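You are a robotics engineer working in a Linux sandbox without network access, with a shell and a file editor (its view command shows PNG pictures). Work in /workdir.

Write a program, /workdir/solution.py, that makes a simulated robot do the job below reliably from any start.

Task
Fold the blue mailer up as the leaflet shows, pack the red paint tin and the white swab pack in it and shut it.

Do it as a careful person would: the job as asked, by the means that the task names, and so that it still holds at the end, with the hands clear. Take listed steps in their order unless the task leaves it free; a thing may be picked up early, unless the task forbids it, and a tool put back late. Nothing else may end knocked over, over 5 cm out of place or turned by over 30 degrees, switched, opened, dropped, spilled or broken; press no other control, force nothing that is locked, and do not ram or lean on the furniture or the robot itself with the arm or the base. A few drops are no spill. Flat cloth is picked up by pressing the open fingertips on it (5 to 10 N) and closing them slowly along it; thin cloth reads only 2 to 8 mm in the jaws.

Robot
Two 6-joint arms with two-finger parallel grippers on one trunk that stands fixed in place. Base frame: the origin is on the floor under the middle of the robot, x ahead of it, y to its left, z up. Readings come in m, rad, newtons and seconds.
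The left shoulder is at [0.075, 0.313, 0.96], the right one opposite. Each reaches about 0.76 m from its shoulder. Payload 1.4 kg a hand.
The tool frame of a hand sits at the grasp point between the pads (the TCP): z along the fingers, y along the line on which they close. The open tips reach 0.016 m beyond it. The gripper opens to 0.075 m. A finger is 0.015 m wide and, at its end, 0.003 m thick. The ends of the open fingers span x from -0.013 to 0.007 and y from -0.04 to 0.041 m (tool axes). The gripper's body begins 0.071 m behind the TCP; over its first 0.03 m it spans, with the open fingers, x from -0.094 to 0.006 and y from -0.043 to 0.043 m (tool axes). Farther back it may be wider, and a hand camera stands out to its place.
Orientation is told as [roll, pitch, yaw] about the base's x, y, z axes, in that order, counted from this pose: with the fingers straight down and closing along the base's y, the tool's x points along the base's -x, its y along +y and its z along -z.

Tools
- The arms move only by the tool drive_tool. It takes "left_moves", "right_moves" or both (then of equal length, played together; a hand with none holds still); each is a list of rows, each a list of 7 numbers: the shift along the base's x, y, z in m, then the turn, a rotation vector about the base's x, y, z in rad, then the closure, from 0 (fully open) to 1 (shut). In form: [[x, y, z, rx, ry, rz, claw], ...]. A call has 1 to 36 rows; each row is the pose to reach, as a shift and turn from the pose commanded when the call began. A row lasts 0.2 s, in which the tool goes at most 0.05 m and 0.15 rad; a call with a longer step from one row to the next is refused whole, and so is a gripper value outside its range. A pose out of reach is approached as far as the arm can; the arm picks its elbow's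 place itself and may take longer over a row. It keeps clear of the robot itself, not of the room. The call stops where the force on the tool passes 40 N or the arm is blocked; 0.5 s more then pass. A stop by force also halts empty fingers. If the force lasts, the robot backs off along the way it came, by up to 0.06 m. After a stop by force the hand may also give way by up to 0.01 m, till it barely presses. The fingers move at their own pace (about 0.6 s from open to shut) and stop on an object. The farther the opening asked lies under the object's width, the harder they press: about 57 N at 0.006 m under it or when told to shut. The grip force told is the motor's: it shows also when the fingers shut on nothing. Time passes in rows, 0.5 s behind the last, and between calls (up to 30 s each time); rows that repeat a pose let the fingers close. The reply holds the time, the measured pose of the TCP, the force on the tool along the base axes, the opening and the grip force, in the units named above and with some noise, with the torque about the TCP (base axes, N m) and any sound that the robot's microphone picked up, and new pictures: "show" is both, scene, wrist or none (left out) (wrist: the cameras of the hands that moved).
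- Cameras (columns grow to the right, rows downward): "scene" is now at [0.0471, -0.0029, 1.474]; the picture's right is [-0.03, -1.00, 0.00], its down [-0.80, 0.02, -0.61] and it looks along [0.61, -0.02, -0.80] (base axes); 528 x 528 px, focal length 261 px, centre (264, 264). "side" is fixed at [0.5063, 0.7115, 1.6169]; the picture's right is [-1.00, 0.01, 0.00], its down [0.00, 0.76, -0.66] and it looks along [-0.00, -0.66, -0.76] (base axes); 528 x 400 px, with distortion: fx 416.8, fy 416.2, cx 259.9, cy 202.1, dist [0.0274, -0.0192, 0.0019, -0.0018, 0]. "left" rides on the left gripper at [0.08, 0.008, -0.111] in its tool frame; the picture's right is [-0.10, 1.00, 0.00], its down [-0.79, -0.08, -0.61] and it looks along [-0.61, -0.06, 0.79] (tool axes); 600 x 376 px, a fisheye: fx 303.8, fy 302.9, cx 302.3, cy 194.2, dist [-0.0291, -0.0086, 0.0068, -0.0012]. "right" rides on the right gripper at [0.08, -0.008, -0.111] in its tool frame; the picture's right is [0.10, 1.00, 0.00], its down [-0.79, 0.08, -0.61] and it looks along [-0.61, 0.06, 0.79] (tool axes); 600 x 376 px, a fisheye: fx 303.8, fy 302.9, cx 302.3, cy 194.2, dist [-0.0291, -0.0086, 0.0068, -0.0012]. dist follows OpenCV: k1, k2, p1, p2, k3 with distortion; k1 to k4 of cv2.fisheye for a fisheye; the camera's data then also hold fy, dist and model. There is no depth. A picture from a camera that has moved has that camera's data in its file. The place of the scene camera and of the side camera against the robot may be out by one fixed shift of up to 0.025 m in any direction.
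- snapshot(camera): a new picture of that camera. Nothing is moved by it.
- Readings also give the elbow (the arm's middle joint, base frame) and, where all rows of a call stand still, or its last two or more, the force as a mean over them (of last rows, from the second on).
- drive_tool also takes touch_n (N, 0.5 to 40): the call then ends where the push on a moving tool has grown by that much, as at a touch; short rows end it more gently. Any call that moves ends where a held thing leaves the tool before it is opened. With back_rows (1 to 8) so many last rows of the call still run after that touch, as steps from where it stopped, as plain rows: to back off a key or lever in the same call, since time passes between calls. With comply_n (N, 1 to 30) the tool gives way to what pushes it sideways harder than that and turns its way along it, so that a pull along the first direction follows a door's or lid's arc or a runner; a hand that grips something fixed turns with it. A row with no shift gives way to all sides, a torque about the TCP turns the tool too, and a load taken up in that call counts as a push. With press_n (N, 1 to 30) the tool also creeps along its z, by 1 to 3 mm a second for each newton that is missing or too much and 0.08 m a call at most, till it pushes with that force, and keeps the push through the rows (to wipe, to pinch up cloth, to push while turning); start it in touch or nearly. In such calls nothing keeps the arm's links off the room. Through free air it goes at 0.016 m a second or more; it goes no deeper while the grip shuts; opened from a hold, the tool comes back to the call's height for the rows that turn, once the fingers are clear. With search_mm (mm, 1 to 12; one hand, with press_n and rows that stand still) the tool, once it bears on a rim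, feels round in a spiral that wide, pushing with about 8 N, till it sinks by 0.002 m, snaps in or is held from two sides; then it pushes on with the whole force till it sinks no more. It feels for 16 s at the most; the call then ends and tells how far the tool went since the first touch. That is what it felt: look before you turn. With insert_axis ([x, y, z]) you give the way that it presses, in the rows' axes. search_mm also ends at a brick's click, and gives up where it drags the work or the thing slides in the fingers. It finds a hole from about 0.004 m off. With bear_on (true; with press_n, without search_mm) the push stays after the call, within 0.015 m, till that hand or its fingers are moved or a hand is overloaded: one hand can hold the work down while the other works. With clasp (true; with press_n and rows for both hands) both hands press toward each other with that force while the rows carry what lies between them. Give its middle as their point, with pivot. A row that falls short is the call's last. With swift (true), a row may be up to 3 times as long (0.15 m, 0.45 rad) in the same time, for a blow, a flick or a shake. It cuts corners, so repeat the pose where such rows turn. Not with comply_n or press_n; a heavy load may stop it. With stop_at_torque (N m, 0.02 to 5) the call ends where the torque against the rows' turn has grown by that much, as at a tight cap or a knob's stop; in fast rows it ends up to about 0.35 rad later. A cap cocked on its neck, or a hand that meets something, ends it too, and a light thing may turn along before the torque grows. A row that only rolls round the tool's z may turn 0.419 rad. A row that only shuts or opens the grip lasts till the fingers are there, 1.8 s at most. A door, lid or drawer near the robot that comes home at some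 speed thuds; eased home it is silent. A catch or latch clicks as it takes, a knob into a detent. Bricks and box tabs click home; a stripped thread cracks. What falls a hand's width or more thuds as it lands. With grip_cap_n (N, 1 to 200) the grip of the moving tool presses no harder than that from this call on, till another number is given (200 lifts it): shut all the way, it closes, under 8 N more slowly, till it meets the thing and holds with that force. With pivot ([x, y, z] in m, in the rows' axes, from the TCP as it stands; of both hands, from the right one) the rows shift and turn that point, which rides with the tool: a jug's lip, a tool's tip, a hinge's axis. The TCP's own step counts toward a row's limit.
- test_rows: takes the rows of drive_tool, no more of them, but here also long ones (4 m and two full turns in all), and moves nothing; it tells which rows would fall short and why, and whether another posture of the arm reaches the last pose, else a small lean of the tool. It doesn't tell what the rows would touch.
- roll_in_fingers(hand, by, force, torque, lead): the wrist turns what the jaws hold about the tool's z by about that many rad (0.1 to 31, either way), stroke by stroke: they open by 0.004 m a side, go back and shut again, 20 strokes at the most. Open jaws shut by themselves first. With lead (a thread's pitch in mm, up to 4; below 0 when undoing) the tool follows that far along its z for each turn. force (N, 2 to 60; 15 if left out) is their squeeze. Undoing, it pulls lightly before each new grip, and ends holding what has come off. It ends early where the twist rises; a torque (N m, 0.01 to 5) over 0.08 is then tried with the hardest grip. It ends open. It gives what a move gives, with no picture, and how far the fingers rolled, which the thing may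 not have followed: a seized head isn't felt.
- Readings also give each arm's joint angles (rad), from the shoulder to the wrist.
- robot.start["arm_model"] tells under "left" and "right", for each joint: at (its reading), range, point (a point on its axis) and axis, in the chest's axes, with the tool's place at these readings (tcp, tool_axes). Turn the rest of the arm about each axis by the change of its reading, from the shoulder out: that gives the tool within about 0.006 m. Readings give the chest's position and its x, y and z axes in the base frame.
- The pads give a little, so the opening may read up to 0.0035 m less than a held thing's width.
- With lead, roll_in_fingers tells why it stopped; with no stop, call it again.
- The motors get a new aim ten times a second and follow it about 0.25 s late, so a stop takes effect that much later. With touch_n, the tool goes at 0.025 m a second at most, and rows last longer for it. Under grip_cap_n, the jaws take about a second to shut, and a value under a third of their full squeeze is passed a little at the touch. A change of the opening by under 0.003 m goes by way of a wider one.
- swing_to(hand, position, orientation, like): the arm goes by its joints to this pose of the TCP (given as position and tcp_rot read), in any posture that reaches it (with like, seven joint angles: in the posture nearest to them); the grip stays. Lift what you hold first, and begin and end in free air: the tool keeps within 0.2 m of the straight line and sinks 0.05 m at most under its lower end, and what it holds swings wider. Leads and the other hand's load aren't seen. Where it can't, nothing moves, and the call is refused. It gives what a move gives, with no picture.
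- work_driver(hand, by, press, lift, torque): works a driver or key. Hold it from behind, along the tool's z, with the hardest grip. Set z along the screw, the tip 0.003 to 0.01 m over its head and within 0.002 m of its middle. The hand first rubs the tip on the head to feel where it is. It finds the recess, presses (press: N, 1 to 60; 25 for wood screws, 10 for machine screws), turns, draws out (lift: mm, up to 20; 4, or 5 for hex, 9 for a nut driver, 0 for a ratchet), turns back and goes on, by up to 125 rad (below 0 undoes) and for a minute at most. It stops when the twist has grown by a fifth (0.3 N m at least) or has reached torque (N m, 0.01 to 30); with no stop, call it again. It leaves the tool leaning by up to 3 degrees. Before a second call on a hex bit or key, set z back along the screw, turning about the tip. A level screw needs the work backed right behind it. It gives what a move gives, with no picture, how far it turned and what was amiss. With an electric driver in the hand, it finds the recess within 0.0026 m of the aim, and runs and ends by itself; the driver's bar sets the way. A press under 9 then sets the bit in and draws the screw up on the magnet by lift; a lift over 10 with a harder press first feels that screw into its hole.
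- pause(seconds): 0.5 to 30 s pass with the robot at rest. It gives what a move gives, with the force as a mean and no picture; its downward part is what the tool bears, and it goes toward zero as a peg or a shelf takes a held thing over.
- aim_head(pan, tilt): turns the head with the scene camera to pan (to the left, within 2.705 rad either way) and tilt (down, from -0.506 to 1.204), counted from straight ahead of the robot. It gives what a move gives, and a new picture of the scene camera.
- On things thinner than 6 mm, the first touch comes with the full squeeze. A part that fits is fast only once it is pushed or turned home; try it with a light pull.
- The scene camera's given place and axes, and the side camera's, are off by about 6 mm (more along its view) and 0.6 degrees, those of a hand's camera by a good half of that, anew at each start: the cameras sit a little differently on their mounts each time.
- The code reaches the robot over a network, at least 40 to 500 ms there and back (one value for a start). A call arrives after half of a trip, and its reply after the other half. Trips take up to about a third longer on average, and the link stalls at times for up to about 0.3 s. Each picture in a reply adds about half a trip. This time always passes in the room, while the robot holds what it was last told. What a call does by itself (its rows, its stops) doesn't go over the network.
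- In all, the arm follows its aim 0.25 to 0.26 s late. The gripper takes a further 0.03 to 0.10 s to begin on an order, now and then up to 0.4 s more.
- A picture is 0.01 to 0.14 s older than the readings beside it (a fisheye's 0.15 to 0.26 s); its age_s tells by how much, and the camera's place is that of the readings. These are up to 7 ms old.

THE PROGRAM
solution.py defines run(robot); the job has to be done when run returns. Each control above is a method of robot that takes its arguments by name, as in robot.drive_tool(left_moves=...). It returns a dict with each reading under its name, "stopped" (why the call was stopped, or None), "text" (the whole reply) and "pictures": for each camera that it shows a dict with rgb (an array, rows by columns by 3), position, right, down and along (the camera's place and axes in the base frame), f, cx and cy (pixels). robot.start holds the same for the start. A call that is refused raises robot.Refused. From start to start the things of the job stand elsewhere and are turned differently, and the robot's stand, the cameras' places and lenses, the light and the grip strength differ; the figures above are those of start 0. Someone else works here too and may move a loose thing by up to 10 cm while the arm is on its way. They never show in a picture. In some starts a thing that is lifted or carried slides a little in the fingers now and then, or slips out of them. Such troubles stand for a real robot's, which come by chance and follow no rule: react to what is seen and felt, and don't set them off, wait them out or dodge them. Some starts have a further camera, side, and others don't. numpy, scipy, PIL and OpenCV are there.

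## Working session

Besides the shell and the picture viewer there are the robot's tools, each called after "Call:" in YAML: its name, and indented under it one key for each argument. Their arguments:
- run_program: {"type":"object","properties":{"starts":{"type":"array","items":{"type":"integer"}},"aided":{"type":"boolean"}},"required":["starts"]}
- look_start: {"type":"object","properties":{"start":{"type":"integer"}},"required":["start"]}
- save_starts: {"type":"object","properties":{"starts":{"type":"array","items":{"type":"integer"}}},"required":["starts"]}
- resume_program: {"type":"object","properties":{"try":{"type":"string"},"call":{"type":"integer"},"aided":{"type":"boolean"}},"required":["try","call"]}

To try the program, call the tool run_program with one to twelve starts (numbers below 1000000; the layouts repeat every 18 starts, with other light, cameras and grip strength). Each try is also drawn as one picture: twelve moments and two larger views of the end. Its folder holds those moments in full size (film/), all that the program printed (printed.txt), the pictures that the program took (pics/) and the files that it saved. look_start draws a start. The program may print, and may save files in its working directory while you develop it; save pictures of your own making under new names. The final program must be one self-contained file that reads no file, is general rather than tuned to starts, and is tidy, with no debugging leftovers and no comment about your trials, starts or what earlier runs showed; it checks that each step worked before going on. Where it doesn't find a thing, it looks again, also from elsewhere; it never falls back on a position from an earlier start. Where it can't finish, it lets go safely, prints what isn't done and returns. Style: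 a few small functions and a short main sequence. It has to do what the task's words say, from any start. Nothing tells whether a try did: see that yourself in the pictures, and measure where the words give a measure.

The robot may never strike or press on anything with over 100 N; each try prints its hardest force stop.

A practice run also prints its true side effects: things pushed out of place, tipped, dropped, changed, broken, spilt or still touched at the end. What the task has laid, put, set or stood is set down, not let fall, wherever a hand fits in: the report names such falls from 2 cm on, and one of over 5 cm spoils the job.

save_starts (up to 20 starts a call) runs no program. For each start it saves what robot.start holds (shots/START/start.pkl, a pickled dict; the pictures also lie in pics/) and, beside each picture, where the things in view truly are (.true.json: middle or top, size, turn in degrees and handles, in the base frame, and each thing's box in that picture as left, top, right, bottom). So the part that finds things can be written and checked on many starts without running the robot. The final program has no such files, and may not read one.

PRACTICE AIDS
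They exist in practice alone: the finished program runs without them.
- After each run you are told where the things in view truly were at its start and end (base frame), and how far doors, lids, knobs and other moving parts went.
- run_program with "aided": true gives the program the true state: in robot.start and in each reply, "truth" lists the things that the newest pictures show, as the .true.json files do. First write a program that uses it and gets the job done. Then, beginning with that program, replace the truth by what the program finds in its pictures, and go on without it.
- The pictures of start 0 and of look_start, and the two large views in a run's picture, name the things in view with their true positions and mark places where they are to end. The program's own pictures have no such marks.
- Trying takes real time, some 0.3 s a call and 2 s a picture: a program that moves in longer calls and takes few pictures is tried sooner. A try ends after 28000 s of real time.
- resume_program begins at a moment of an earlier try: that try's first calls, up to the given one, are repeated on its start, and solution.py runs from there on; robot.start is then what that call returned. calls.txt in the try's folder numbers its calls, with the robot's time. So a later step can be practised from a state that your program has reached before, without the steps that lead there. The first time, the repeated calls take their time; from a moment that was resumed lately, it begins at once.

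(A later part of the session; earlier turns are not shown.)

```bash
cd /workdir; sed -n 1,470p dev/steps.py
```

```text
# ---------------------------------------------------------------- the job

def mirrored(way):
    """A right-hand path point for the left hand."""
    flip, swap = np.diag([-1.0, 1, 1]), np.diag([1.0, -1, 1])
    key = tuple(np.round(np.abs(way.place), 3)); HINT['m', key] = {k.replace('right', 'left'): v for k, v in HINT.get(key, {}).items()}
    return Way(flip @ way.place, flip @ way.hand @ swap, way.gap, flip @ way.force, swap @ way.at)


def sided(name, path):
    return path if name == 'right' else [mirrored(way) for way in path]


def both(path):
    return {name: sided(name, path) for name in HANDS}


def outer_tip(gap):
    """Inner front corner of the right hand's right fingertip."""
    return 5, -gap / 2, 16


def calibrate(worker):
    """Look at the flat blank with both hand cameras from several postures."""
    views = {name: [] for name in HANDS}
    for i, (place, hand) in enumerate((((130, 60, 150), tool(40, 20, -10)), ((120, 40, 90), tool(70, 0, -45)),
                                       ((150, 130, 70), tool(30, 45, 0)), ((130, 90, 70), tool(0, 15, 0)))):
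        worker.move(**both([Way(place, hand, OPEN)]), hold=1)
        worker.look(*HANDS, rough=i < 2)
        for picture in worker.pictures:
            views[picture.name].append(picture)
    for pictures in views.values():
        worker.belief.fit_mount(pictures)
    worker.recalibrate()


def arc(crease, radius, angle):
    """Point at this distance from an upward-folding crease at u = crease, and the way out along the panel."""
    out = np.array([np.cos(np.radians(angle)), 0, np.sin(np.radians(angle))])
    return np.array([crease, 0, 1.5]) + radius * out, out


def on(panel, u, v, angles):
    """Where a point on the outer face of the blank lies with the creases at these angles, and the way inward."""
    rot, shift = panel_frames(angles)[panel]
    return rot @ [u, v, -1.5] + shift, rot[:, 2]


def sprung(peak):
    """Angle to which a crease springs back."""
    return 0.56 * (peak - 10)


def rest_height(hand, gap=0):
    """Height of the middle of the fingertips when their lowest corner is at zero."""
    return -min(hand[2] @ [x, y * (gap / 2 + 3), 0] for x in (-9, 6) for y in (-1, 1))


def reach(worker, name, u, v):
    """Level distance of a point of the mailer's frame from the foot of an arm."""
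    origin, frame = worker.belief.frame()
    return np.linalg.norm((origin + frame @ [u, v, 0] - worker.arms[name].points[0])[:2])


def distance(worker):
    """How far ahead of the robot the mailer lies."""
    return worker.belief.mean[Belief.POSE[0]]


def clamp(worker, u, v, force):
    """Set one finger of each open hand on the table beside two opposite edges and clamp the blank between them."""
    land, press = {}, {}
    for name, s in SIDE.items():
        pitch = np.clip((reach(worker, name, s * (u - 37), v) - 400) / 4, -12, 36)
        way = Way((u + 8, v, 0), tool(0, pitch, -7), 46, at=(5 if pitch > 0 else -8, -23, 16))
        land[name] = sided(name, [way.moved(0, 0, 35), way.moved(0, 0, 5), way.moved(0, 0, -2), way.but(force=(0, 0, -3))])
        press[name] = sided(name, [way.moved(-6, 0, 0, force=(-force, 0, -3))])
    worker.move(speed=(30, 15, 4), **land)
    worker.move(speed=3, hold=1, **press)
    span = worker.tip('right', press['right'][0].at)[0] - worker.tip('left', press['left'][0].at)[0]
    worker.p('SPAN', round(span - 2 * u))
    return {name: path[0] for name, path in press.items()} if span > 2 * u - 16 else None


def let_go(worker, out=15, up=110):
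    paths = {}
    for name, s in SIDE.items():
        way = worker.here(name)
        way = way.but(place=worker.tip(name, way.at), force=np.zeros(3))
        paths[name] = [way.moved(s * out, 0, w) for w in (3, up)]
    worker.move(speed=(10, 30), **paths)


def review(worker, *cameras, shift=3, yaw=2, expected=(), spread=18):
    """Look at the mailer, which may have shifted and whose creases may or may not have the expected angles."""
    worker.belief.loosen(shift, yaw)
    for crease, angle in dict(expected).items():
        worker.belief.expect(crease, angle, spread)
    if not worker.look(*cameras, 'scene'):
        worker.p('DISAGREE')
    return worker.belief.angles()


def slide(worker, tolerance=15):
    """Clamp the flat blank by a pair of ears and slide it to its work place, square to the robot."""
    belief, goal, index = worker.belief, worker.place, Belief.POSE[[0, 1, 3]]
    worker.placed = True
    for _ in range(5):
        *now, yaw = belief.mean[index]
        shift = turn(-yaw * UP) @ [*np.subtract(goal, now), 0]
        if np.linalg.norm(shift) < tolerance and abs(yaw + 90) < tolerance / 3.5 and now[0] > 272:
            return
        far = max(reach(worker, name, s * 111, 80) for name, s in SIDE.items()) > 550
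        held = clamp(worker, 148, -75 if far else 80, 7)
        if held:
            paths = {name: [] for name in HANDS}
            for share in np.linspace(0, 1, 6):
                part = turn(share * (-90 - yaw) * UP)
                for name, way in held.items():
                    upright = turn([share * np.clip(shift[1] / 4, min(0, -57 * way.hand[1, 2]), 0), 0, 0])
                    paths[name].append(way.but(place=part @ way.place + share * shift, hand=part @ upright @ way.hand,
                                               force=part @ (way.force * [1, 1, 0.4])))
            worker.move(speed=10, hold=1, **paths)
            belief.mean[index] = *goal, -90
        let_go(worker)
        review(worker, *HANDS, shift=8 + 0.1 * np.linalg.norm(shift), yaw=3 + 0.1 * abs(yaw + 90))
    raise Trouble('the mailer does not slide into place')


def squeeze_wing(worker):
    """Clamp the lid by its wings and bend the right one up, so that a fingertip can get under it.
    The clamp eases as the wing rises, or the blank would shoot away when the crease gives."""
    held, angle = clamp(worker, 142, 197, 11), 0
    if held:
        way = held['right']
        floor = worker.tip('right', way.at)[2]
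        for drive in np.arange(2.5, 6.6, 0.65):
            edge, out = arc(87, 55, angle + 11)[0], arc(87, 55, angle + 6)[1]
            force = -np.interp(angle, (5, 15, 22), (11, 8.5, 7)) * out + drive * np.array([-out[2], 0, out[0]])
            worker.move(speed=2.6, right=[way.but(place=edge + [2, 197, floor - 1.5], hand=turn([0, angle + 6, 0]) @ way.hand, force=force)],
                        left=[held['left'].but(force=(-force[0], 0, -3))])
            angle = np.degrees(np.arcsin(np.clip((worker.tip('right', way.at)[2] - floor) / 55, 0, 1)))
            worker.p('NOW', round(angle))
            if angle > 29:
                break
        worker.snap('scene')
    let_go(worker, 30, 60)
    review(worker, 'right', shift=8, yaw=3, expected={'right wing': sprung(max(10, angle))})
    return angle > 24


def lid_path(angles):
    """Path on which the shut right hand, behind the lid, carries it and the back wall forward."""
    path = []
    for angle in angles:
        u, along, off, yaw, pitch, tilt = (np.interp(angle, (0, 20, 50, 80, 100, 115, 130, 160), row) for row in (
            (64, 64, 64, 62, 58, 40, 20, 10), (190, 188, 178, 170, 165, 150, 140, 135), (17, 16, 13, 9, 7, 6, 5, 4),
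            (0, 0, 0, 0, 5, 20, 40, 50), (20, 14, 10, 2, -10, -12, -12, -10), (-55, -66, -66, -58, -44, -38, -28, -25)))
        place, inward = on('lid', u, along, {'back': angle})
        path.append(hint(Way(place - off * inward, tool(yaw, pitch, tilt), 0, 2.0 * inward + [-1, 0, 0]), back=angle))
    return path


def press(place, hand, force, gap=0):
    """Path that sets the fingertips on the card at (u, v) and bears down."""
    way = Way((*place, 3 + rest_height(hand, gap)), hand, gap)
    return [way.moved(0, 0, 50), way.moved(0, 0, 5), way.moved(0, 0, -1), way.but(force=(0, 0, -force))]


def unpress(worker, name, up=50):
    way = worker.here(name).but(force=np.zeros(3))
    return [way, way.moved(0, 0, up)]


def unloaded(path):
    return [way.but(force=np.zeros(3)) for way in path]


def finger_points(gap):
    """Points on the two fingers, in the tool's frame."""
    depths = [-55, -37, -12, 16]
    return np.array([(x, s * (gap / 2 + y), z) for z in range(16, -55, -2) for s in (-1, 1)
                     for x in np.linspace(np.interp(z, depths, [-94, -55, -30, -9]), 6, 7)
                     for y in (0, np.interp(z, depths, [27, 17, 8, 3]))])


def against(panel, u, v, angles, hand, push=0, face=1):
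    """Path point at which the shut fingers, their tips at (u, v), lie against a panel's outer face (inner: -1)."""
    rot = panel_frames(angles)[panel][0]
    place, inward = on(panel, u, v, angles)
    points = (finger_points(0) - TIP) @ hand.T @ rot + [u, v, 0]
    outline = np.array(PANELS[panel][3], np.float32)
    depth = max(face * w for a, b, w in points if cv2.pointPolygonTest(outline, (a, b), False) >= 0)
    return hint(Way(place + (1.5 - face * (1.5 + depth)) * inward, hand, 0, face * push * inward), **angles)


def blend(angle, knots, *rows):
    return [np.interp(angle, knots, row) for row in rows]


ASIDE = Way((205, 0, 110), tool(75, 20, -15))
AWAY = Way((270, 20, 125), tool(50, 20, -10), OPEN)
OVERLOOK = Way((205, 50, 110), tool(10, 5, -15))


def topple_path():
    """Path on which the shut left hand lays the upright lid back on the table, so that the base rears up."""
    path = []
    for slope in (86, 70, 55, 40, 25, 10, 0):
        pitch, tilt = blend(slope, (0, 86), (25, 45), (25, 45))
        back = max(65, slope)
        path.append(against('lid', -45, 228, {'back': back, 'base': back - slope}, tool(-90, pitch, tilt), face=-1))
    return [path[0].moved(-40, -40, 0)] + path + [path[-1].but(force=(0, 0, -4))]


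def grasp_front(base, front, gap=0, depth=22, press=0):
    """The right hand astride the front wall."""
    angles = {'base': base, 'front': front}
    place, inward = on('front', 62, depth - 123, angles)
    return hint(Way(place + 1.5 * inward, turn([90 - base - front, 0, 0]) @ tool(90, 0, -35), gap, (0, 0, -press)), **angles)


def ear_path(wall, slope, angles):
    """Path on which the shut right hand swings an ear in; the wall stands at this slope."""
    path, sign = [], 1 if wall == 'back' else -1
    for angle in angles:
        if wall == 'front':
            yaw, pitch, tilt = blend(angle, (0, 90, 150), (90, 80, 80), (12, 8, -5), (-38, -43, -43))
        else:
            yaw, pitch, tilt = blend(angle, (0, 30, 60, 90), (40, 40, 40, 60), (10, 20, 30, 30), (-50, -50, -38, -26))
        height = 80 + np.interp(angle, (0, 45), (1, 0)) * np.interp(slope, (45, 70), (12, 0))
        path.append(against(f'right {wall} ear', 132, sign * height, {wall: slope, f'right {wall} ear': angle}, tool(yaw, pitch, tilt), 2))
    return path


def side_way(outer, top, tilt, push, v=-20, gap=0, along=212, pitch=22):
    way = against('right inner', along, v, {'right outer': outer, 'right top': top},
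                  tool(0, np.interp(outer, (30, 80), (0, pitch)), tilt), push)
    return way.but(gap=gap, at=(0, gap / 2, 16))


def die(u, w, gap, tilt, force=(0, 0, 0)):
    """The open right hand over its side wall, the inner fingertip at (u, w)."""
    return Way((u, -7, w), tool(0, 30, tilt), gap, force, (0, gap / 2, 16))


def nudge(slope, wing=0):
    """The shut right hand behind the lid's wing, with the back wall at this slope."""
    return against('right wing', 110, 170, {'back': slope, 'right wing': wing}, tool(0, 10, -45), 0.5)


OTHER = {'left': 'right', 'right': 'left'}


def go(worker, name, path, **options):
    """One hand follows a path that is written for the right hand."""
    worker.move(**{name: sided(name, path)}, **options)


def pinches(worker, name):
    """Whether there is card between the shut fingers."""
    return 1.2 < worker.arms[name].width < 5.5


def take_hold(worker, name):
    """Pinch the front wall from above and stand it upright; then the other hand, if it holds the wall, lets go."""
    lean = 0 if worker.holder else max(0, 65 * np.cos(np.radians(worker.belief.angles()['front'])))
    near = grasp_front(0, 88, 30)
    astride = near.moved(0, -lean / 2, -lean / 7, gap=min(OPEN, 30 + 1.5 * lean))
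    above = astride.moved(0, 0, 47)
    paths = {name: sided(name, [above.moved(40, 0, 30), above, astride, near])}
    if worker.holder:
        paths[worker.holder] = [holding(worker, front=88, force=(0, 0, 0))]
    worker.move(speed=(30, 20, 12, 6), **paths)
    go(worker, name, [near.but(gap=0)], hold=2)
    if not pinches(worker, name):
        go(worker, name, [near, above])
        raise Mishap('the front wall is not in the fingers')
    if worker.holder:
        release_front(worker)
    worker.belief.expect('front', 88, 2)
    anchor(worker, name)


def fold_ear(worker, name, wall):
    """Swing an ear in and on almost flat against its wall, so that it springs back to a right angle."""
    slope = worker.belief.angles()[wall]
    if wall == 'back':
        path = ear_path(wall, min(slope, 73), [*range(0, 166, 15), 172])
        entry = [path[0].moved(70, 10, 50), path[0].moved(40, 18, 5), path[0].moved(0, 18, 0)]
        leave = [path[4].moved(70, -10, 30)]
    else:
        path = ear_path(wall, slope, [*range(0, 151, 15), 160])
        entry, leave = [path[0].moved(20, -15, 60), path[0].moved(0, -10, 0)], []
    go(worker, name, unloaded(entry) + path, speed=(30, 15, 15, 10))
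    worker.snap('scene')
    go(worker, name, unloaded(path[-2:3:-1] + leave + [ASIDE]), speed=20)


UNDER = Way((212, -42, 8), tool(0, 6, -55))
RAISE = [(30, -55, 212), (45, -50, 208), (60, -45, 205), (75, -38, 205), (88, -32, 205)]


def raise_path():
    return [side_way(angle, 0, tilt, 1.5, along=along) for angle, tilt, along in RAISE]


def propping(outer, top, along, v, yaw, pitch, tilt, gap, push, prop=0):
    """The open right hand with one fingertip on the side wall and the other toward the back of the lid's wing."""
    way = against('right inner', along, v, {'right outer': outer, 'right top': top}, tool(yaw, pitch, tilt), push)
    return way.but(gap=gap, force=way.force - [0, prop, 0], at=(0, gap / 2, 16))


def turning(top, push, prop=3):
    along, v, yaw, pitch, tilt = blend(top, (0, 25, 40, 55, 72, 90), (210, 211, 208, 200, 192, 186), (2, 7, 9, 10, 10, 10),
                                       (80, 78, 76, 75, 75, 75), (20, 23, 24, 24, 24, 24), (-58, -58, -60, -60, -60, -60))
    return propping(91, top, along, v, yaw, pitch, tilt, 72, push, prop)


def leaning(top, push):
    """The same without a prop, for the second side."""
    along = np.interp(top, (25, 40, 55, 70, 85, 100), (212, 210, 204, 197, 193, 192))
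    return side_way(91, top, top / 7 - 29, push, 0, 66, along, 30)


def turn_top(worker, name, pose):
    """Turn the inner half of the upright side wall level, pushing harder only while its crease does not give.
    The fingertip that lies on it tells how far it has come."""
    def bearing(place):
        return np.arctan2(97 - abs(place[0]), place[2] - 67)

    tops, top, push = np.arange(-10, 121, 10), 0, 4
    bearings = [bearing(pose(angle, 0).place) for angle in tops]
    for _ in range(12):
        work(worker, name, [pose(min(top + 20, 100), push).but(force=pose(top + 8, push).force)], speed=6)
        track(worker)
        last, top = top, np.interp(bearing(worker.tip(name, worker.arms[name].at)), bearings, tops)
        worker.p('TOP', round(top), push)
        if top > 90 or top > 80 and top < last + 7:
            worker.snap('scene')
            return
        push = min(8, push + 1.2) if top < last + 7 else max(4, push - 1.2)
    worker.snap('scene')
    if not worker.dry: raise Mishap('the side wall does not turn over')


def turn_over_propped(worker, name):
    """Stand the first side wall up and turn its inner half level. Until that half lies over the ears, the back wall
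    springs open, so the hand's other finger holds it upright by the lid's wing."""
    work(worker, name, raise_path()[:4], speed=12)
    work(worker, name, [propping(*row, 1) for row in (
        (74, 0, 200, 20, 30, 5, -50, 50), (74, 0, 190, 43, 58, -9, -58, OPEN), (86, 0, 186, 43, 62, -9, -58, OPEN),
        (85, 0, 200, 15, 72, 0, -58, OPEN))] + [turning(0, 2, 2)], speed=(12, 12, 8))
    track(worker)
    worker.snap('scene')
    turn_top(worker, name, turning)
    work(worker, name, [propping(*row, 66, 4.5) for row in (
        (91, 94, 187, 14, 50, 28, -50), (91, 97, 189, 10, 25, 28, -35), (91, 100, 192, 0, 0, 28, -15))], speed=9)
    track(worker)
    worker.snap('scene')


def turn_over(worker, name):
    """Stand the second side wall up and turn its inner half level."""
    work(worker, name, raise_path()[:-1] + [side_way(88, 0, -30, 1.5, -10, 66, pitch=30)], speed=12)
    track(worker)
    worker.snap('scene')
    turn_top(worker, name, leaning)
    work(worker, name, [leaning(100, 4)], speed=6)


def seat(w, gap, push=0):
    """The right hand lying along its side wall with a finger on either side, the edge of its body at height w."""
    return Way((min(94.5, 99.5 - gap / 2), -26, w), tool(0, 50, 0), gap, (0, 0, -push), (6, 0, -62.5))


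def bear_on_side(worker, name, push):
    """Squeeze the rolled side wall flat, which brings its tabs over their slots, and bear down on it.
    If they do not click, the jaws ease meanwhile, because their pads hold the inner half back."""
    arm, clicks = worker.arms[name], worker.clicks
    level = np.clip(worker.tip(name, seat(0, 0).at)[2], 66, 73)
    work(worker, name, [seat(level + 3, arm.gap), seat(level + 3, 0)], 91, speed=4, hold=3)
    tight = arm.width - 0.2
    if tight < 11:
        work(worker, name, [seat(level + 3, tight + 4.5)], 91, hold=1)
        work(worker, name, [seat(level + 3, tight)], 91, hold=2)
        work(worker, name, [seat(level, tight, push)], 91, hold=8)
        worker.snap('scene')
        if worker.clicks < clicks + 2:
            push += np.clip(32 - worker.reply[name + '_contact_force'][2], -4, 4)
            work(worker, name, [seat(level, tight, push).but(gap=15)], 91, hold=4)
    worker.snap('scene')
    work(worker, name, [seat(level, 22, 3)], speed=4, hold=1)


def lock_side(worker, name):
    """Roll the inner half of the side wall down between the fingers and press it until both its tabs click."""
    clicks = worker.clicks
    work(worker, name, [die(58, 56, 56, -10, (0, 0, -3)), die(62, 46, 44, -3, (2, 0, -2))], speed=6)
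    work(worker, name, [die(68, 32, 34, 0, (2, 0, -1)), die(73, 28, 29, 0, (1, 0, 0)), seat(71, 28), seat(68, 28, 3)], speed=6)
    track(worker)
    worker.snap('scene')
    for push in (21, 23, 21, 24, 22):
        with contextlib.suppress(Mishap):
            bear_on_side(worker, name, push)
        if worker.dry: worker.clicks += 2
        if worker.clicks >= clicks + 2:
            for crease, angle in (('outer', 90), ('top', 88), ('inner', 91), ('front ear', 90), ('back ear', 90)):
                worker.belief.expect(f'{name} {crease}', angle, 0.05)
            worker.belief.expect('back', 86, 4)
            break
    clear = seat(75, 30)
    work(worker, name, [clear, clear.moved(0, -15, 70, hand=tool(0, 30, 0)), ASIDE], speed=(8, 20, 30), hold=1)


def locked(worker, name):
    return worker.belief.angles()[name + ' inner'] > 80


def open_wing(worker, name):
    """Push a wing of the lid back, out of the hands' way, if it stands forward. Returns whether it was back already."""
    angle = review(worker, name, shift=1, yaw=1, expected={name + ' wing': 35}, spread=24)[name + ' wing']
    if worker.dry and (name == 'left' or worker.__dict__.setdefault('opened', 0)): angle = 10; worker.belief.expect(name + ' wing', 10, 3)
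    if worker.dry and name == 'right': worker.opened = 1
    if angle < 13:
        return True
    first = max(45, angle + 20)
    path = [against('right wing', 129, 190, {'back': 83, 'right wing': angle}, tool(60, 30, -35), face=-1)
            for angle in (first, first / 2, 0, -30)]
    aside = path[0].moved(60, -40, 0)
    go(worker, name, [aside, path[0].moved(0, -15, 0), *path], speed=(30, 20, 10), hold=1)
    worker.snap('scene')
    go(worker, name, [path[2], path[1].moved(20, -15, 0), ASIDE], speed=(10, 20, 30), hold=1)
    return False


def lower_wing(worker):
    """Push a wing that stands too steep to be a ramp back down."""
    steep = worker.belief.angles()['right wing'] + 25
    path = [against('right wing', 128, 195, {'right wing': angle}, tool(0, 20, tilt), face=-1)
            for angle, tilt in ((steep, -25), (45, -25), (20, -25), (1, -25))]
    go(worker, 'right', [path[0].moved(0, 0, 45), *path, path[-1].but(force=(0, 0, -3)), path[-1].moved(40, 0, 45)], speed=(30, 15, 10), hold=1)
    worker.snap('scene')


def lift_lid(worker):
    """With a fingertip under the raised wing and then under the lid, bend the back wall up."""
    first = Way((150, 190, 3), tool(0, 20, -55), at=(6, -3, 16))
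    worker.move(speed=(30, 10, 4), left=press((-38, -8), tool(-90, np.interp(worker.place[0], (285, 330), (6, 10)), 5), 20))
    if worker.belief.angles()['right wing'] > 36:
        lower_wing(worker)
    worker.move(speed=(30, 10, 4), right=[first.moved(6, 0, 40), first.moved(2, 0, 7), first])
    worker.move(speed=6, right=[first.moved(-40, 0, 0), first.moved(-78, 0, 1, force=(-2, 0, 1))])
    worker.move(speed=12, right=lid_path(range(20, 91, 10)))
    worker.snap('scene')
    worker.move(speed=15, right=unloaded(lid_path(range(80, 20, -10))))
    worker.move(left=unpress(worker, 'left'))


def overbend_back_wall(worker, from_aside):
    """Carry the lid on until the ears bear on the side panels, so that the back wall stays as steep as it can."""
    v, pitch = blend(distance(worker), (290, 345), (48, 20), (-8, 0))
    worker.move(speed=(30, 30, 10, 4), left=press((-152, v), tool(0, pitch, 38), 22))
    if from_aside:
        low = unloaded(lid_path([20]))[0]
        worker.move(speed=(30, 15), right=[low.moved(130, 10, 10), low])
    worker.move(speed=12, right=lid_path([*range(40, 141, 10), 146]))
    worker.snap('scene')
```

```bash
cd /workdir; sed -n 471,900p dev/steps.py
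```

```text
    path = unloaded(lid_path(range(130, 40, -10)))
    worker.move(speed=15, right=path)
    worker.move(right=[path[-1].moved(120, 10, 20), ASIDE], left=unpress(worker, 'left') + sided('left', [ASIDE]), hold=1)


def shove(worker, room):
    """Push the mailer away from the robot by the foot of its back wall."""
    foot = against('back', 0, 73, {'back': worker.belief.angles()['back']}, tool(-90, 20, 20), face=-1)
    near, far = foot.moved(0, -14, 0), foot.moved(0, room, 0)
    worker.move(speed=(30, 15, 6, 15), left=[near.moved(-20, -10, 80), near, far, near, near.moved(-40, -10, 90)])
    worker.move(left=sided('left', [ASIDE]), hold=1)
    worker.belief.mean[Belief.POSE[0]] += room
    review(worker, *HANDS, shift=8, yaw=4)


def topple(worker, name):
    """The other hand lays the lid back, so that the base rears up and this one can get at the front wall."""
    other = OTHER[name]
    worker.move(speed=(30, 15, 12), **{other: sided(name, topple_path()), name: sided(name, [Way((215, -40, 190), tool(70, 20, -25), OPEN)])})
    worker.move(**{other: unpress(worker, other) + sided(other, [Way((220, 110, 150), tool(60, 20, -20))])}, hold=1)


def stand_front_wall(worker, name):
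    """Take the front wall of the toppled mailer and lay the base down under it. The hand draws the mailer
    forward at first, so that the rising lid catches on nothing behind it."""
    belief = worker.belief
    base = belief.angles()['base']
    hand = grasp_front(max(base, 58), 0).hand
    above, astride = (grasp_front(base, 0, OPEN, depth).but(hand=hand) for depth in (-30, 22))
    go(worker, name, [above, astride], speed=(30, 15))
    go(worker, name, [astride.but(gap=0)], hold=2)
    if not pinches(worker, name):
        go(worker, name, [astride, above])
        raise Mishap('the front wall is not in the fingers')
    room = max(0, 300 - distance(worker))
    go(worker, name, [grasp_front(tipped, front, press=2).moved(0, np.interp(front, (37, 75), (-10, room)), 0)
                      for tipped, front in ((base - 8, 18), (base - 17, 37), (base - 26, 54), (20, 75), (10, 90),
                                            (0, 105), (0, 88))], speed=12)
    belief.mean[Belief.POSE[0]] += room
    belief.expect('base', 0, 0.05)
    belief.expect('front', 88, 3)
    anchor(worker, name)


def straighten_back_wall(worker, name):
    """Push the back wall, which the folding has opened, upright again by the lid's flat wing."""
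    path = [nudge(slope) for slope in (60, 75, 85, 95)]
    go(worker, name, unloaded([path[0].moved(90, 0, 30), path[0].moved(50, 10, 15)]) + path, speed=(30, 20, 20, 12))
    worker.snap('scene')
    go(worker, name, unloaded([path[1], path[0].moved(110, 0, 30)]), speed=(12, 20))


def prebend_side(worker, name):
    """With a fingertip under the side wall: bend it up once, so that it stays raised, and come back under it."""
    path = raise_path()
    low = path[0].moved(40, 0, 0)
    work(worker, name, path, speed=12)
    work(worker, name, unloaded(path[-2::-1] + [low, low.moved(0, 20, 70)]), speed=15)
    worker.belief.expect(name + ' outer', 41, 5)
    straighten_back_wall(worker, name)
    go(worker, name, unloaded([low.moved(0, 20, 70), UNDER.moved(35, -2, 5), UNDER.moved(0, 0, 2)]), speed=(30, 20, 12))


def anchor(worker, name):
    """Note how the front wall sits in the hand that pinches it."""
    rot, shift = panel_frames(worker.belief.angles())['front']
    hand = worker.belief.frame()[1].T @ worker.arms[name].pose()[1]
    worker.holder, worker.pinch = name, Way((worker.tip(name) - shift) @ rot, rot.T @ hand)


def holding(worker, base=0, front=86, force=(0, 0, -7)):
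    """Path point at which the holding hand keeps the base and the front wall at these angles."""
    rot, shift = panel_frames({'base': base, 'front': front})['front']
    return Way(rot @ worker.pinch.place + shift, rot @ worker.pinch.hand, 0, force)


def track(worker):
    """The mailer has gone along with the hand that holds it."""
    if not pinches(worker, worker.holder):
        raise Mishap('the mailer has slipped out of the fingers')
    belief, pinch, (place, hand) = worker.belief, worker.pinch, worker.arms[worker.holder].pose()
    wall = hand @ pinch.hand.T
    across = wall[:, 0] @ belief.frame()[1]
    belief.mean[Belief.POSE[3]] += np.degrees(np.arctan2(across[1], across[0]))
    origin, frame = belief.frame()
    foot = np.array([pinch.place[0], -59, 0])
    belief.mean[Belief.POSE[:2]] += (place + hand @ TIP + wall @ (foot - pinch.place) - origin - frame @ foot)[:2]
    belief.loosen(1.5, 1)


def carry(worker):
    """Slide the held mailer to its work place, square to the robot."""
    worker.belief.mean[Belief.POSE[[0, 1, 3]]] = *worker.place, -90
    worker.move(speed=12, **{worker.holder: [holding(worker, force=(0, 0, 0))] * 2 + [holding(worker)]})
    track(worker)


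def work(worker, name, path, front=86, **options):
    """One hand follows a path, while the other holds the front wall at this angle against the push."""
    path = sided(name, path)
    braced = [holding(worker, 0, front, -way.force * [0.7, 0.7, 0] - 7 * UP) for way in path]
    worker.move(**{name: path, worker.holder: braced}, **options)


def get_under_side(worker, name):
    """The holding hand tips the mailer back, so that a fingertip can slip under the side wall."""
    free = (0, 0, 0)
    go(worker, name, [UNDER.moved(45, -3, 40)])
    worker.move(speed=(12, 20, 12), **{worker.holder: [holding(worker, 20, 78, free)],
                                       name: sided(name, [UNDER.moved(45, -3, 30), UNDER.moved(35, -2, 0), UNDER])})
    worker.move(speed=8, **{worker.holder: [holding(worker, force=free)] * 3 + [holding(worker)],
                            name: sided(name, [side_way(20, 0, -55, 2, v=-30)])})
    track(worker)


def fold_wing(worker, name, stiff):
    """One finger swings a wing of the lid round; with the other behind the lid, the hand then pinches it nearly flat.
    The lid gives way forward until the wing's crease does."""
    angles, path = worker.belief.angles(), []
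    hand = tool(90, -2, -60)
    for angle in (0, 15, 30, 45, 60, 80, 100, 115, 130, 145, 158, 170):
        slopes = (103, 107, 104, 97, 90) if stiff else (90, 93, 94, 93, 90)
        radii = (45, 46, 45, 41, 41, 46) if stiff else (42, 41, 40, 38, 39, 46)
        slope, radius = blend(angle, (0, 15, 30, 60, 100, 140), (angles['back'] + angles['lid'], *slopes), radii)
        place, inward = on('right wing', 87 + radius, 196, {'back': 88, 'lid': slope - 88, 'right wing': angle})
        gap = min(66, 3 + 46 * np.sin(np.radians(angle)) + max(0, 135 - angle) / 2 + 60 * (angle < 90))
        path.append(hint(Way(place - 1.5 * inward, hand, gap, 2.5 * inward * (0 < angle < 150), (0, gap / 2 + 1.5, 16)), right_wing=angle, lid=slope - 88))
    first = path[0].moved(0, 15, 0)
    wide = path[-1].moved(0, -54, 0, gap=OPEN, at=(0, OPEN / 2 + 1.5, 16))
    go(worker, name, [first.moved(50, -30, 5), first.moved(30, 0, 0), first])
    for part in (path[:3], path[3:5], path[5:8]):
        work(worker, name, part, speed=10)
        worker.snap(name)
    work(worker, name, path[8:], speed=8, hold=1)
    worker.snap(name, 'scene')
    go(worker, name, [wide, wide.moved(80, 0, 15), ASIDE.moved(0, 0, 30)], speed=(12, 25, 30), hold=1)
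    worker.belief.expect(name + ' wing', 90, 8)
    worker.belief.expect('back', 88, 2)
    worker.belief.expect('lid', 3, 6)


def grasp_tuck(slope, lid, tuck, gap=0, out=0, push=0, drag=0):
    """The right hand astride the side edge of the tuck flap, pushing the lid forward and dragging it toward its hinge."""
    angles = {'back': slope, 'lid': lid, 'tuck': tuck}
    place, inward = on('tuck', 55 + out * 0.77, 278 + out * 0.64, angles)
    hand = turn([slope + lid + tuck - 90, 0, 0]) @ tool(90, 0, -50)
    edge = on('tuck', 55 + out * 0.77, 239 + out * 0.64, angles)[0]
    force = panel_frames(angles)['lid'][0] @ [0, -drag, push]
    return hint(Way(edge + 1.5 * inward, hand, gap, force, TIP + (edge - place) @ hand), lid=lid, tuck=tuck)


def fold_tuck(worker, name, peak=112):
    """Pinch the tuck flap and bend it over."""
    slope, lid, tuck = (worker.belief.angles()[crease] for crease in ('back', 'lid', 'tuck'))
    beside, astride = (grasp_tuck(slope, lid, tuck, 60, out) for out in (45, 0))
    go(worker, name, [beside.moved(70, -20, -40), beside, astride], speed=(30, 25, 12))
    go(worker, name, [astride.but(gap=0)], hold=2)
    if not pinches(worker, name):
        raise Mishap('the tuck flap is not in the fingers')
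    work(worker, name, [grasp_tuck(slope, -angle * 0.29, angle) for angle in np.linspace(tuck + 15, peak, 7)], speed=10, hold=1)
    worker.snap(name, 'scene')
    work(worker, name, [grasp_tuck(slope, lid, tuck) for lid, tuck in ((-22, 90), (-10, 70), (0, 62))], speed=12)


def crease_lid(worker, name):
    """Bend the lid forward by the pinched tuck flap, so that it stays leaning."""
    go(worker, name, [grasp_tuck(90, lid, min(58, 68 - lid), push=push, drag=6)
                      for lid, push in ((0, 0), (12, 1), (24, 2.5), (34, 3), (44, 2.5))], speed=10, hold=1)
    worker.snap('side')
    go(worker, name, [grasp_tuck(90, lid, 72 - lid, drag=drag) for lid, drag in ((36, 4), (26, 4), (16, 4), (16, 0))], speed=10, hold=1)
    clear = grasp_tuck(90, 16, 54, 24, 55)
    go(worker, name, [grasp_tuck(90, 16, 54, 24), clear, clear.moved(70, 0, 0), ASIDE], speed=(8, 15, 30), hold=1)


def on_lid(lid, along, push=2):
    """The open right hand pushing with its rear fingertip on the lid, which leans forward by this angle."""
    place, inward = on('lid', 8, along, {'back': 90, 'lid': lid})
    return hint(Way(place, tool(90, 0, -32), OPEN, push * inward, (6, -OPEN / 2, 16)), lid=lid)


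def over_tuck(lid, tuck):
    """The open right hand, upright, with its front fingertip on the tuck flap."""
    place = on('tuck', 0, 273, {'back': 90, 'lid': lid, 'tuck': tuck})[0]
    return hint(Way(place, tool(90, 8, -15), OPEN, at=(0, OPEN / 2, 16)), lid=lid, tuck=tuck)


def on_tuck(lid, tuck, squeeze=0, push=0):
    """The open right hand with its front fingertip on the tuck flap, squeezing it toward the lid's hinge and pushing
    the lid forward. The finger's pad is set so that the flap lies flat on it when it is folded just far enough."""
    angles = {'back': 88, 'lid': lid + 2, 'tuck': tuck}
    place = on('tuck', 8, 266, angles)[0]
    out = place - on('lid', 8, 124, angles)[0]
    out /= np.linalg.norm(out)
    hand = turn([max(lid, 47) - 69, 0, 0]) @ tool(90, 0, -32)
    return hint(Way(place, hand, OPEN, push * cross([1, 0, 0], out) - squeeze * out, (6, OPEN / 2, 16)), **angles)


BACKSTOP = against('back', 2, 106, {'back': 90}, tool(15, -13, -66))
BEHIND = [BACKSTOP.moved(150, 20, 25, hand=tool(35, 10, -50)), BACKSTOP.moved(70, 22, 8, hand=tool(20, -5, -62)),
          BACKSTOP.moved(0, 15, 0)]


def backed(worker, path, hold=1, brace=0):
    """The right hand follows a path, while the left stands behind the back wall, so that the mailer stays."""
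    braced = [BACKSTOP.but(force=(0, -max(brace, 0.6 * way.force[1]), 0)) for way in path]
    worker.move(speed=5, hold=hold, right=path, left=sided('left', braced))
    worker.snap('side', 'right')


def turn_tuck_down(worker):
    """Fold the tuck flap round with a fingertip, and lay that finger's pad along it."""
    angles = worker.belief.angles()
    lid = angles['back'] + angles['lid'] - 90
    first, lid = over_tuck(lid, angles['tuck']), min(lid, 25)
    worker.move(speed=(30, 25, 10), right=[first.moved(120, 0, 60), first.moved(0, 0, 35), first])
    backed(worker, [over_tuck(lid + more, tuck) for more, tuck in ((4, 75), (6, 95), (8, 110), (14, 112))], brace=1)
    backed(worker, [on_tuck(43, 105, 4.5, 1)], hold=0)


def lead_in_tuck(worker):
    """Lead the edge of the tuck flap in behind the front wall. The springy card pushes
    the fingers off their path, so each step starts from where the lid has got to."""
    lid, lead = 47, 0
    for _ in range(10):
        way = on_tuck(lid, 111, 8, 1.3)
        forward = on_tuck(lid + 1, 111).place - way.place
        backed(worker, [way.moved(*lead * forward)])
        miss = worker.tip('right', way.at) - way.place
        reached = lid + miss @ forward / (forward @ forward)
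        worker.p('WEDGE', round(lid), round(reached), round(lead), miss)
        if miss @ way.force > 20 * np.linalg.norm(way.force):
            break
        if reached > 68:
            backed(worker, [on_tuck(reached, 104, 1, 1.5).moved(*lead * forward / 2)], hold=0)
            return
        lid, lead = min(72, reached + 7), np.clip(lead + 0.7 * (lid - reached), -10, 10)
    raise Mishap('the tuck flap does not go in')


def shut_lid(worker):
    """Lead the tuck flap in and push the lid home."""
    go(worker, 'left', [*BEHIND, BACKSTOP], speed=(30, 25, 20, 8))
    turn_tuck_down(worker)
    lead_in_tuck(worker)
    home = on_lid(92, 216, 0)
    backed(worker, [on_lid(74, 195), on_lid(77, 218)], hold=0)
    backed(worker, [on_lid(84, 218), on_lid(92, 216), home.but(force=(0, 0, -6))], hold=2)
    worker.move(speed=(5, 5, 15, 30), right=[home.moved(0, 0, w) for w in (0, 20, 140)] + [OVERLOOK.moved(0, 0, 80), OVERLOOK])
    go(worker, 'left', [*BEHIND[::-1], OVERLOOK], speed=(10, 25, 30), hold=1)


def release_front(worker):
    name, above = worker.holder, grasp_front(0, 90, 30, -25)
    if worker.arms[name].force.any():
        worker.move(**{name: [holding(worker, force=(0, 0, 0))]}, hold=1)
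    worker.move(**{name: [worker.here(name).but(gap=30)]}, hold=1)
    go(worker, name, [above, above.moved(50, 0, 40), ASIDE], speed=(12, 25, 30), hold=1)
    worker.holder = None
    worker.belief.expect('front', 85, 2)


def reachable(worker, name, way):
    """Whether a hand gets to a path point, with its camera clear of the robot's trunk."""
    (origin, frame), arm = worker.frame(), worker.arms[name]
    place, hand = origin + frame @ (way.place - way.hand @ way.at), frame @ way.hand
    nearest = min((place + hand @ [100, y, z])[0] for y in (-26, 26) for z in (-100, -140))
    return nearest > 180 and arm.inverse(place, hand, arm.goal)[1] < 3


def item_grasp(spot, height, lean=0, tilt=0, along=0, gap=OPEN):
    """The hand astride an item at spot (u, v, direction), `along` from its middle toward the hand's camera."""
    spin = turn((spot[2] - 90) * UP)
    hand = spin @ tool(0, lean, tilt)
    return Way([*spot[:2], height + 3.5 + rest_height(hand, 62)] + spin @ [0, -along, 0], hand, gap)


def hover(way):
    return way.moved(*(35 * UP - 35 * way.hand[:, 2]))


def plan_grasp(worker, name, item, spot):
    """The most upright grasp within reach, if there is one: its path point, and its lean, tilt and `along`."""
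    choices = [(flip + skew, lean, tilt, along, abs(lean - 22) / 10 + abs(tilt) / 4 + abs(skew) / 7 + along / 20)
               for flip in (0, 180) for skew in (0, -15, 15) for lean in (-20, -10, 0, 12, 22, 31, 40, 48)
               for tilt in (0, -10, 10) for along in (0, ITEMS[item][0] / 5)]
    for swing, *grip, _ in sorted(choices, key=lambda choice: choice[-1]):
        way = item_grasp(np.add(spot, [0, 0, swing]), 0, *grip)
        if reachable(worker, name, way) and reachable(worker, name, hover(way)):
            return way, grip
    return None, None


def draw_in(worker, name, item, spot):
    """Press on an item that no grasp reaches and slide it to a better distance from the arm."""
    origin, frame = worker.frame()
    out = ([*spot[:2], 0] - (worker.arms[name].points[0] - origin) @ frame) * [1, 1, 0]
    far = np.linalg.norm(out)
    out /= far
    for lean in (25, 38, 48, 54, 10, -10):
        hand = turn(np.degrees(np.arctan2(-out[0], out[1])) * UP) @ tool(0, lean, 0)
        way = Way([*spot[:2], ITEMS[item][2] + rest_height(hand, 20)] - 8 * out, hand, 20)
        if reachable(worker, name, way) and reachable(worker, name, way.moved(0, 0, 30)):
            near = way.moved(*np.clip(470 - far, -80, 80) * out)
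            worker.move(speed=(30, 8, 8, 8, 8, 20), **{name: [
                way.moved(0, 0, 30), way, way.but(force=-5 * UP), near.but(force=-5 * UP), near, near.moved(0, 0, 60)]})
            worker.move(**{name: lookout(name)}, hold=1)
            return
    raise Trouble(f'the {item} lies out of reach')


def lookout(name, u=250, v=70):
    return sided(name, [Way((u, v, 120), tool(20, 15, 0), OPEN)])


def locate(worker, item, name):
    """Where an item lies on the desk; if the head camera does not show it, look again from elsewhere."""
    for view in (None, (250, 70), (190, 20), (300, 150)):
        if view:
            worker.move(**{name: lookout(name, *view)}, hold=1)
        for camera in ('scene', *[name] * bool(view)):
            spot = find_item(worker, worker.picture(camera), item)
            if spot:
                return spot
    return None


def grasp(worker, name, item, way):
    """Close the hand on an item and lift it a little; let go again if it is not in the fingers."""
    worker.move(speed=(20, 10), **{name: [way.moved(0, 0, 30), way]})
    worker.move(**{name: [way.but(gap=0)]}, hold=4, grip_cap_n=25)
    worker.move(speed=10, **{name: [way.moved(0, 0, 18, gap=0)]})
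    if holds(worker, name, item):
        return True
    worker.move(speed=10, **{name: [way.but(gap=worker.arms[name].gap), way, way, hover(way)]}, grip_cap_n=200)
    return False


def pick(worker, name, item):
    """Take an item from the desk, checking from close above that it still lies where it was seen.
    Returns how the hand holds it."""
    spot = None
    for _ in range(8):
        if not spot:
            spot = locate(worker, item, name)
            if not spot:
                raise Trouble(f'the {item} is not to be seen')
            worker.move(**{name: lookout(name)})
        way, grip = plan_grasp(worker, name, item, spot)
        if way:
            worker.move(**{name: [hover(way)]}, hold=1)
            guess, spot = spot, find_item(worker, worker.picture(name), item)
            worker.p('ITEM', item, np.array(guess), np.array(spot or 0.0), grip)
            if not spot or np.hypot(*np.subtract(spot, guess)[:2]) > 25 or abs((spot[2] - guess[2] + 90) % 180 - 90) > 20:
                continue
            way, grip = plan_grasp(worker, name, item, spot)
        if not way:
            worker.p('DRAW IN', item, np.array(spot))
            draw_in(worker, name, item, spot)
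        elif grasp(worker, name, item, way):
            return grip
        spot = None
    raise Trouble(f'the {item} cannot be picked up')


def holds(worker, name, item):
    if worker.dry: return True
    return abs(worker.arms[name].width - ITEMS[item][1]) < 7


def set_down(worker, name, item, way):
    """Lower the item until it lies flat. One that has swung round in the fingers lands on its end:
    then the hand draws it over that end."""
    way, length = way.but(gap=0), ITEMS[item][0]
    toward = way.hand[:, 0] * [1, 1, 0] / np.linalg.norm(way.hand[:2, 0])
    worker.move(speed=(10, 4), **{name: [way.moved(0, 0, w) for w in (6, -2)]}, hold=1)
    for _ in range(3):
        high = worker.tip(name)[2] - way.place[2]
        if high < 16 or not holds(worker, name, item):
            return
        worker.p('ON END', high)
        away = -0.3 * length * toward
        worker.move(speed=8, hold=1, **{name: [
            way.moved(*(high + 12) * UP), way.moved(*away + (high + 12) * UP), way.moved(*away + high * UP, force=(0, 0, -10)),
            way.moved(*0.5 * high * UP, force=(0, 0, -8)), way.moved(0, 0, -2)]})


def put(worker, name, item, way, route):
    """Carry the item along a route, set it down and draw the hand up. Returns whether it was still held."""
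    worker.move(speed=20, **{name: [point.but(gap=0) for point in route]}, hold=1)
    if holds(worker, name, item):
        set_down(worker, name, item, way)
    if worker.dry: o, f = worker.frame(); SPOTS[item] = (o + f @ way.place, np.degrees(np.arctan2(*(f @ way.hand[:, 0])[1::-1])))
    held, here = holds(worker, name, item), worker.here(name).but(gap=ITEMS[item][1] + 10)
    worker.move(**{name: [here]}, hold=2, grip_cap_n=200)
    worker.move(speed=(12, 25), **{name: [here.moved(0, 0, 25), here.but(place=[*here.place[:2], max(110, here.place[2] + 25)])]})
    return held


def park(worker, name, item):
    """Lay an item beside the mailer, where no hand passes low and it is easy to reach."""
    (origin, frame), (middle, axes) = worker.frame(), worker.belief.frame()
    blank = (np.concatenate([outline[0] for outline in OUTLINES]) @ axes.T + middle - origin) @ frame
    out = max([315, *(SIDE[name] * blank[np.abs(blank[:, 1] - 125) < 80, 0] + 58)])
    lean, _, along = pick(worker, name, item)
    way = item_grasp((SIDE[name] * out, 125, 90), 0, lean, 0, along)
    return put(worker, name, item, way, [way.moved(0, 0, 20)])


def pack(worker, name, item, height):
    """Lay an item lengthwise in the mailer, at this height. It comes in high and from the front, clear of the lid's
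    wing, and the hand leans away from the lid."""
    s, (lean, _, along) = SIDE[name], pick(worker, name, item)
    if not 0 <= lean < 35:
        way = item_grasp((s * 260, 60, 90), 0, lean, 0, along)
        put(worker, name, item, way, [way.moved(0, 0, 20)])
        return False
    beside = item_grasp((s * 230, -15, 90 + 80 * s), 0, lean, 0, along)
    high = ITEMS[item][0] / 2 + 76
    worker.move(speed=20, **{name: [beside.moved(0, 0, w, gap=0) for w in (20, high)]}, hold=1)
    review(worker, OTHER[name], shift=2, yaw=1)
    way = item_grasp((0, 2, 90 + 90 * s), height + 2, lean, 0, along)
    way = way.but(hand=turn([7, 0, 0]) @ way.hand)
    route = [way.but(place=(s * 140, -25, high)), way.but(place=(s * 20, -20, high)), way.moved(0, -3, 75)]
    held = put(worker, name, item, way, route)
    worker.snap(name, 'scene')
    go(worker, name, [ASIDE.moved(-70, -25, 10), AWAY], hold=1)
    review(worker, *HANDS, shift=4)
    spot = locate(worker, item, name)
    worker.p('PACKED', item, held, spot and np.array(spot))
    return abs(spot[0]) < 80 and abs(spot[1]) < 55 if spot else held
```

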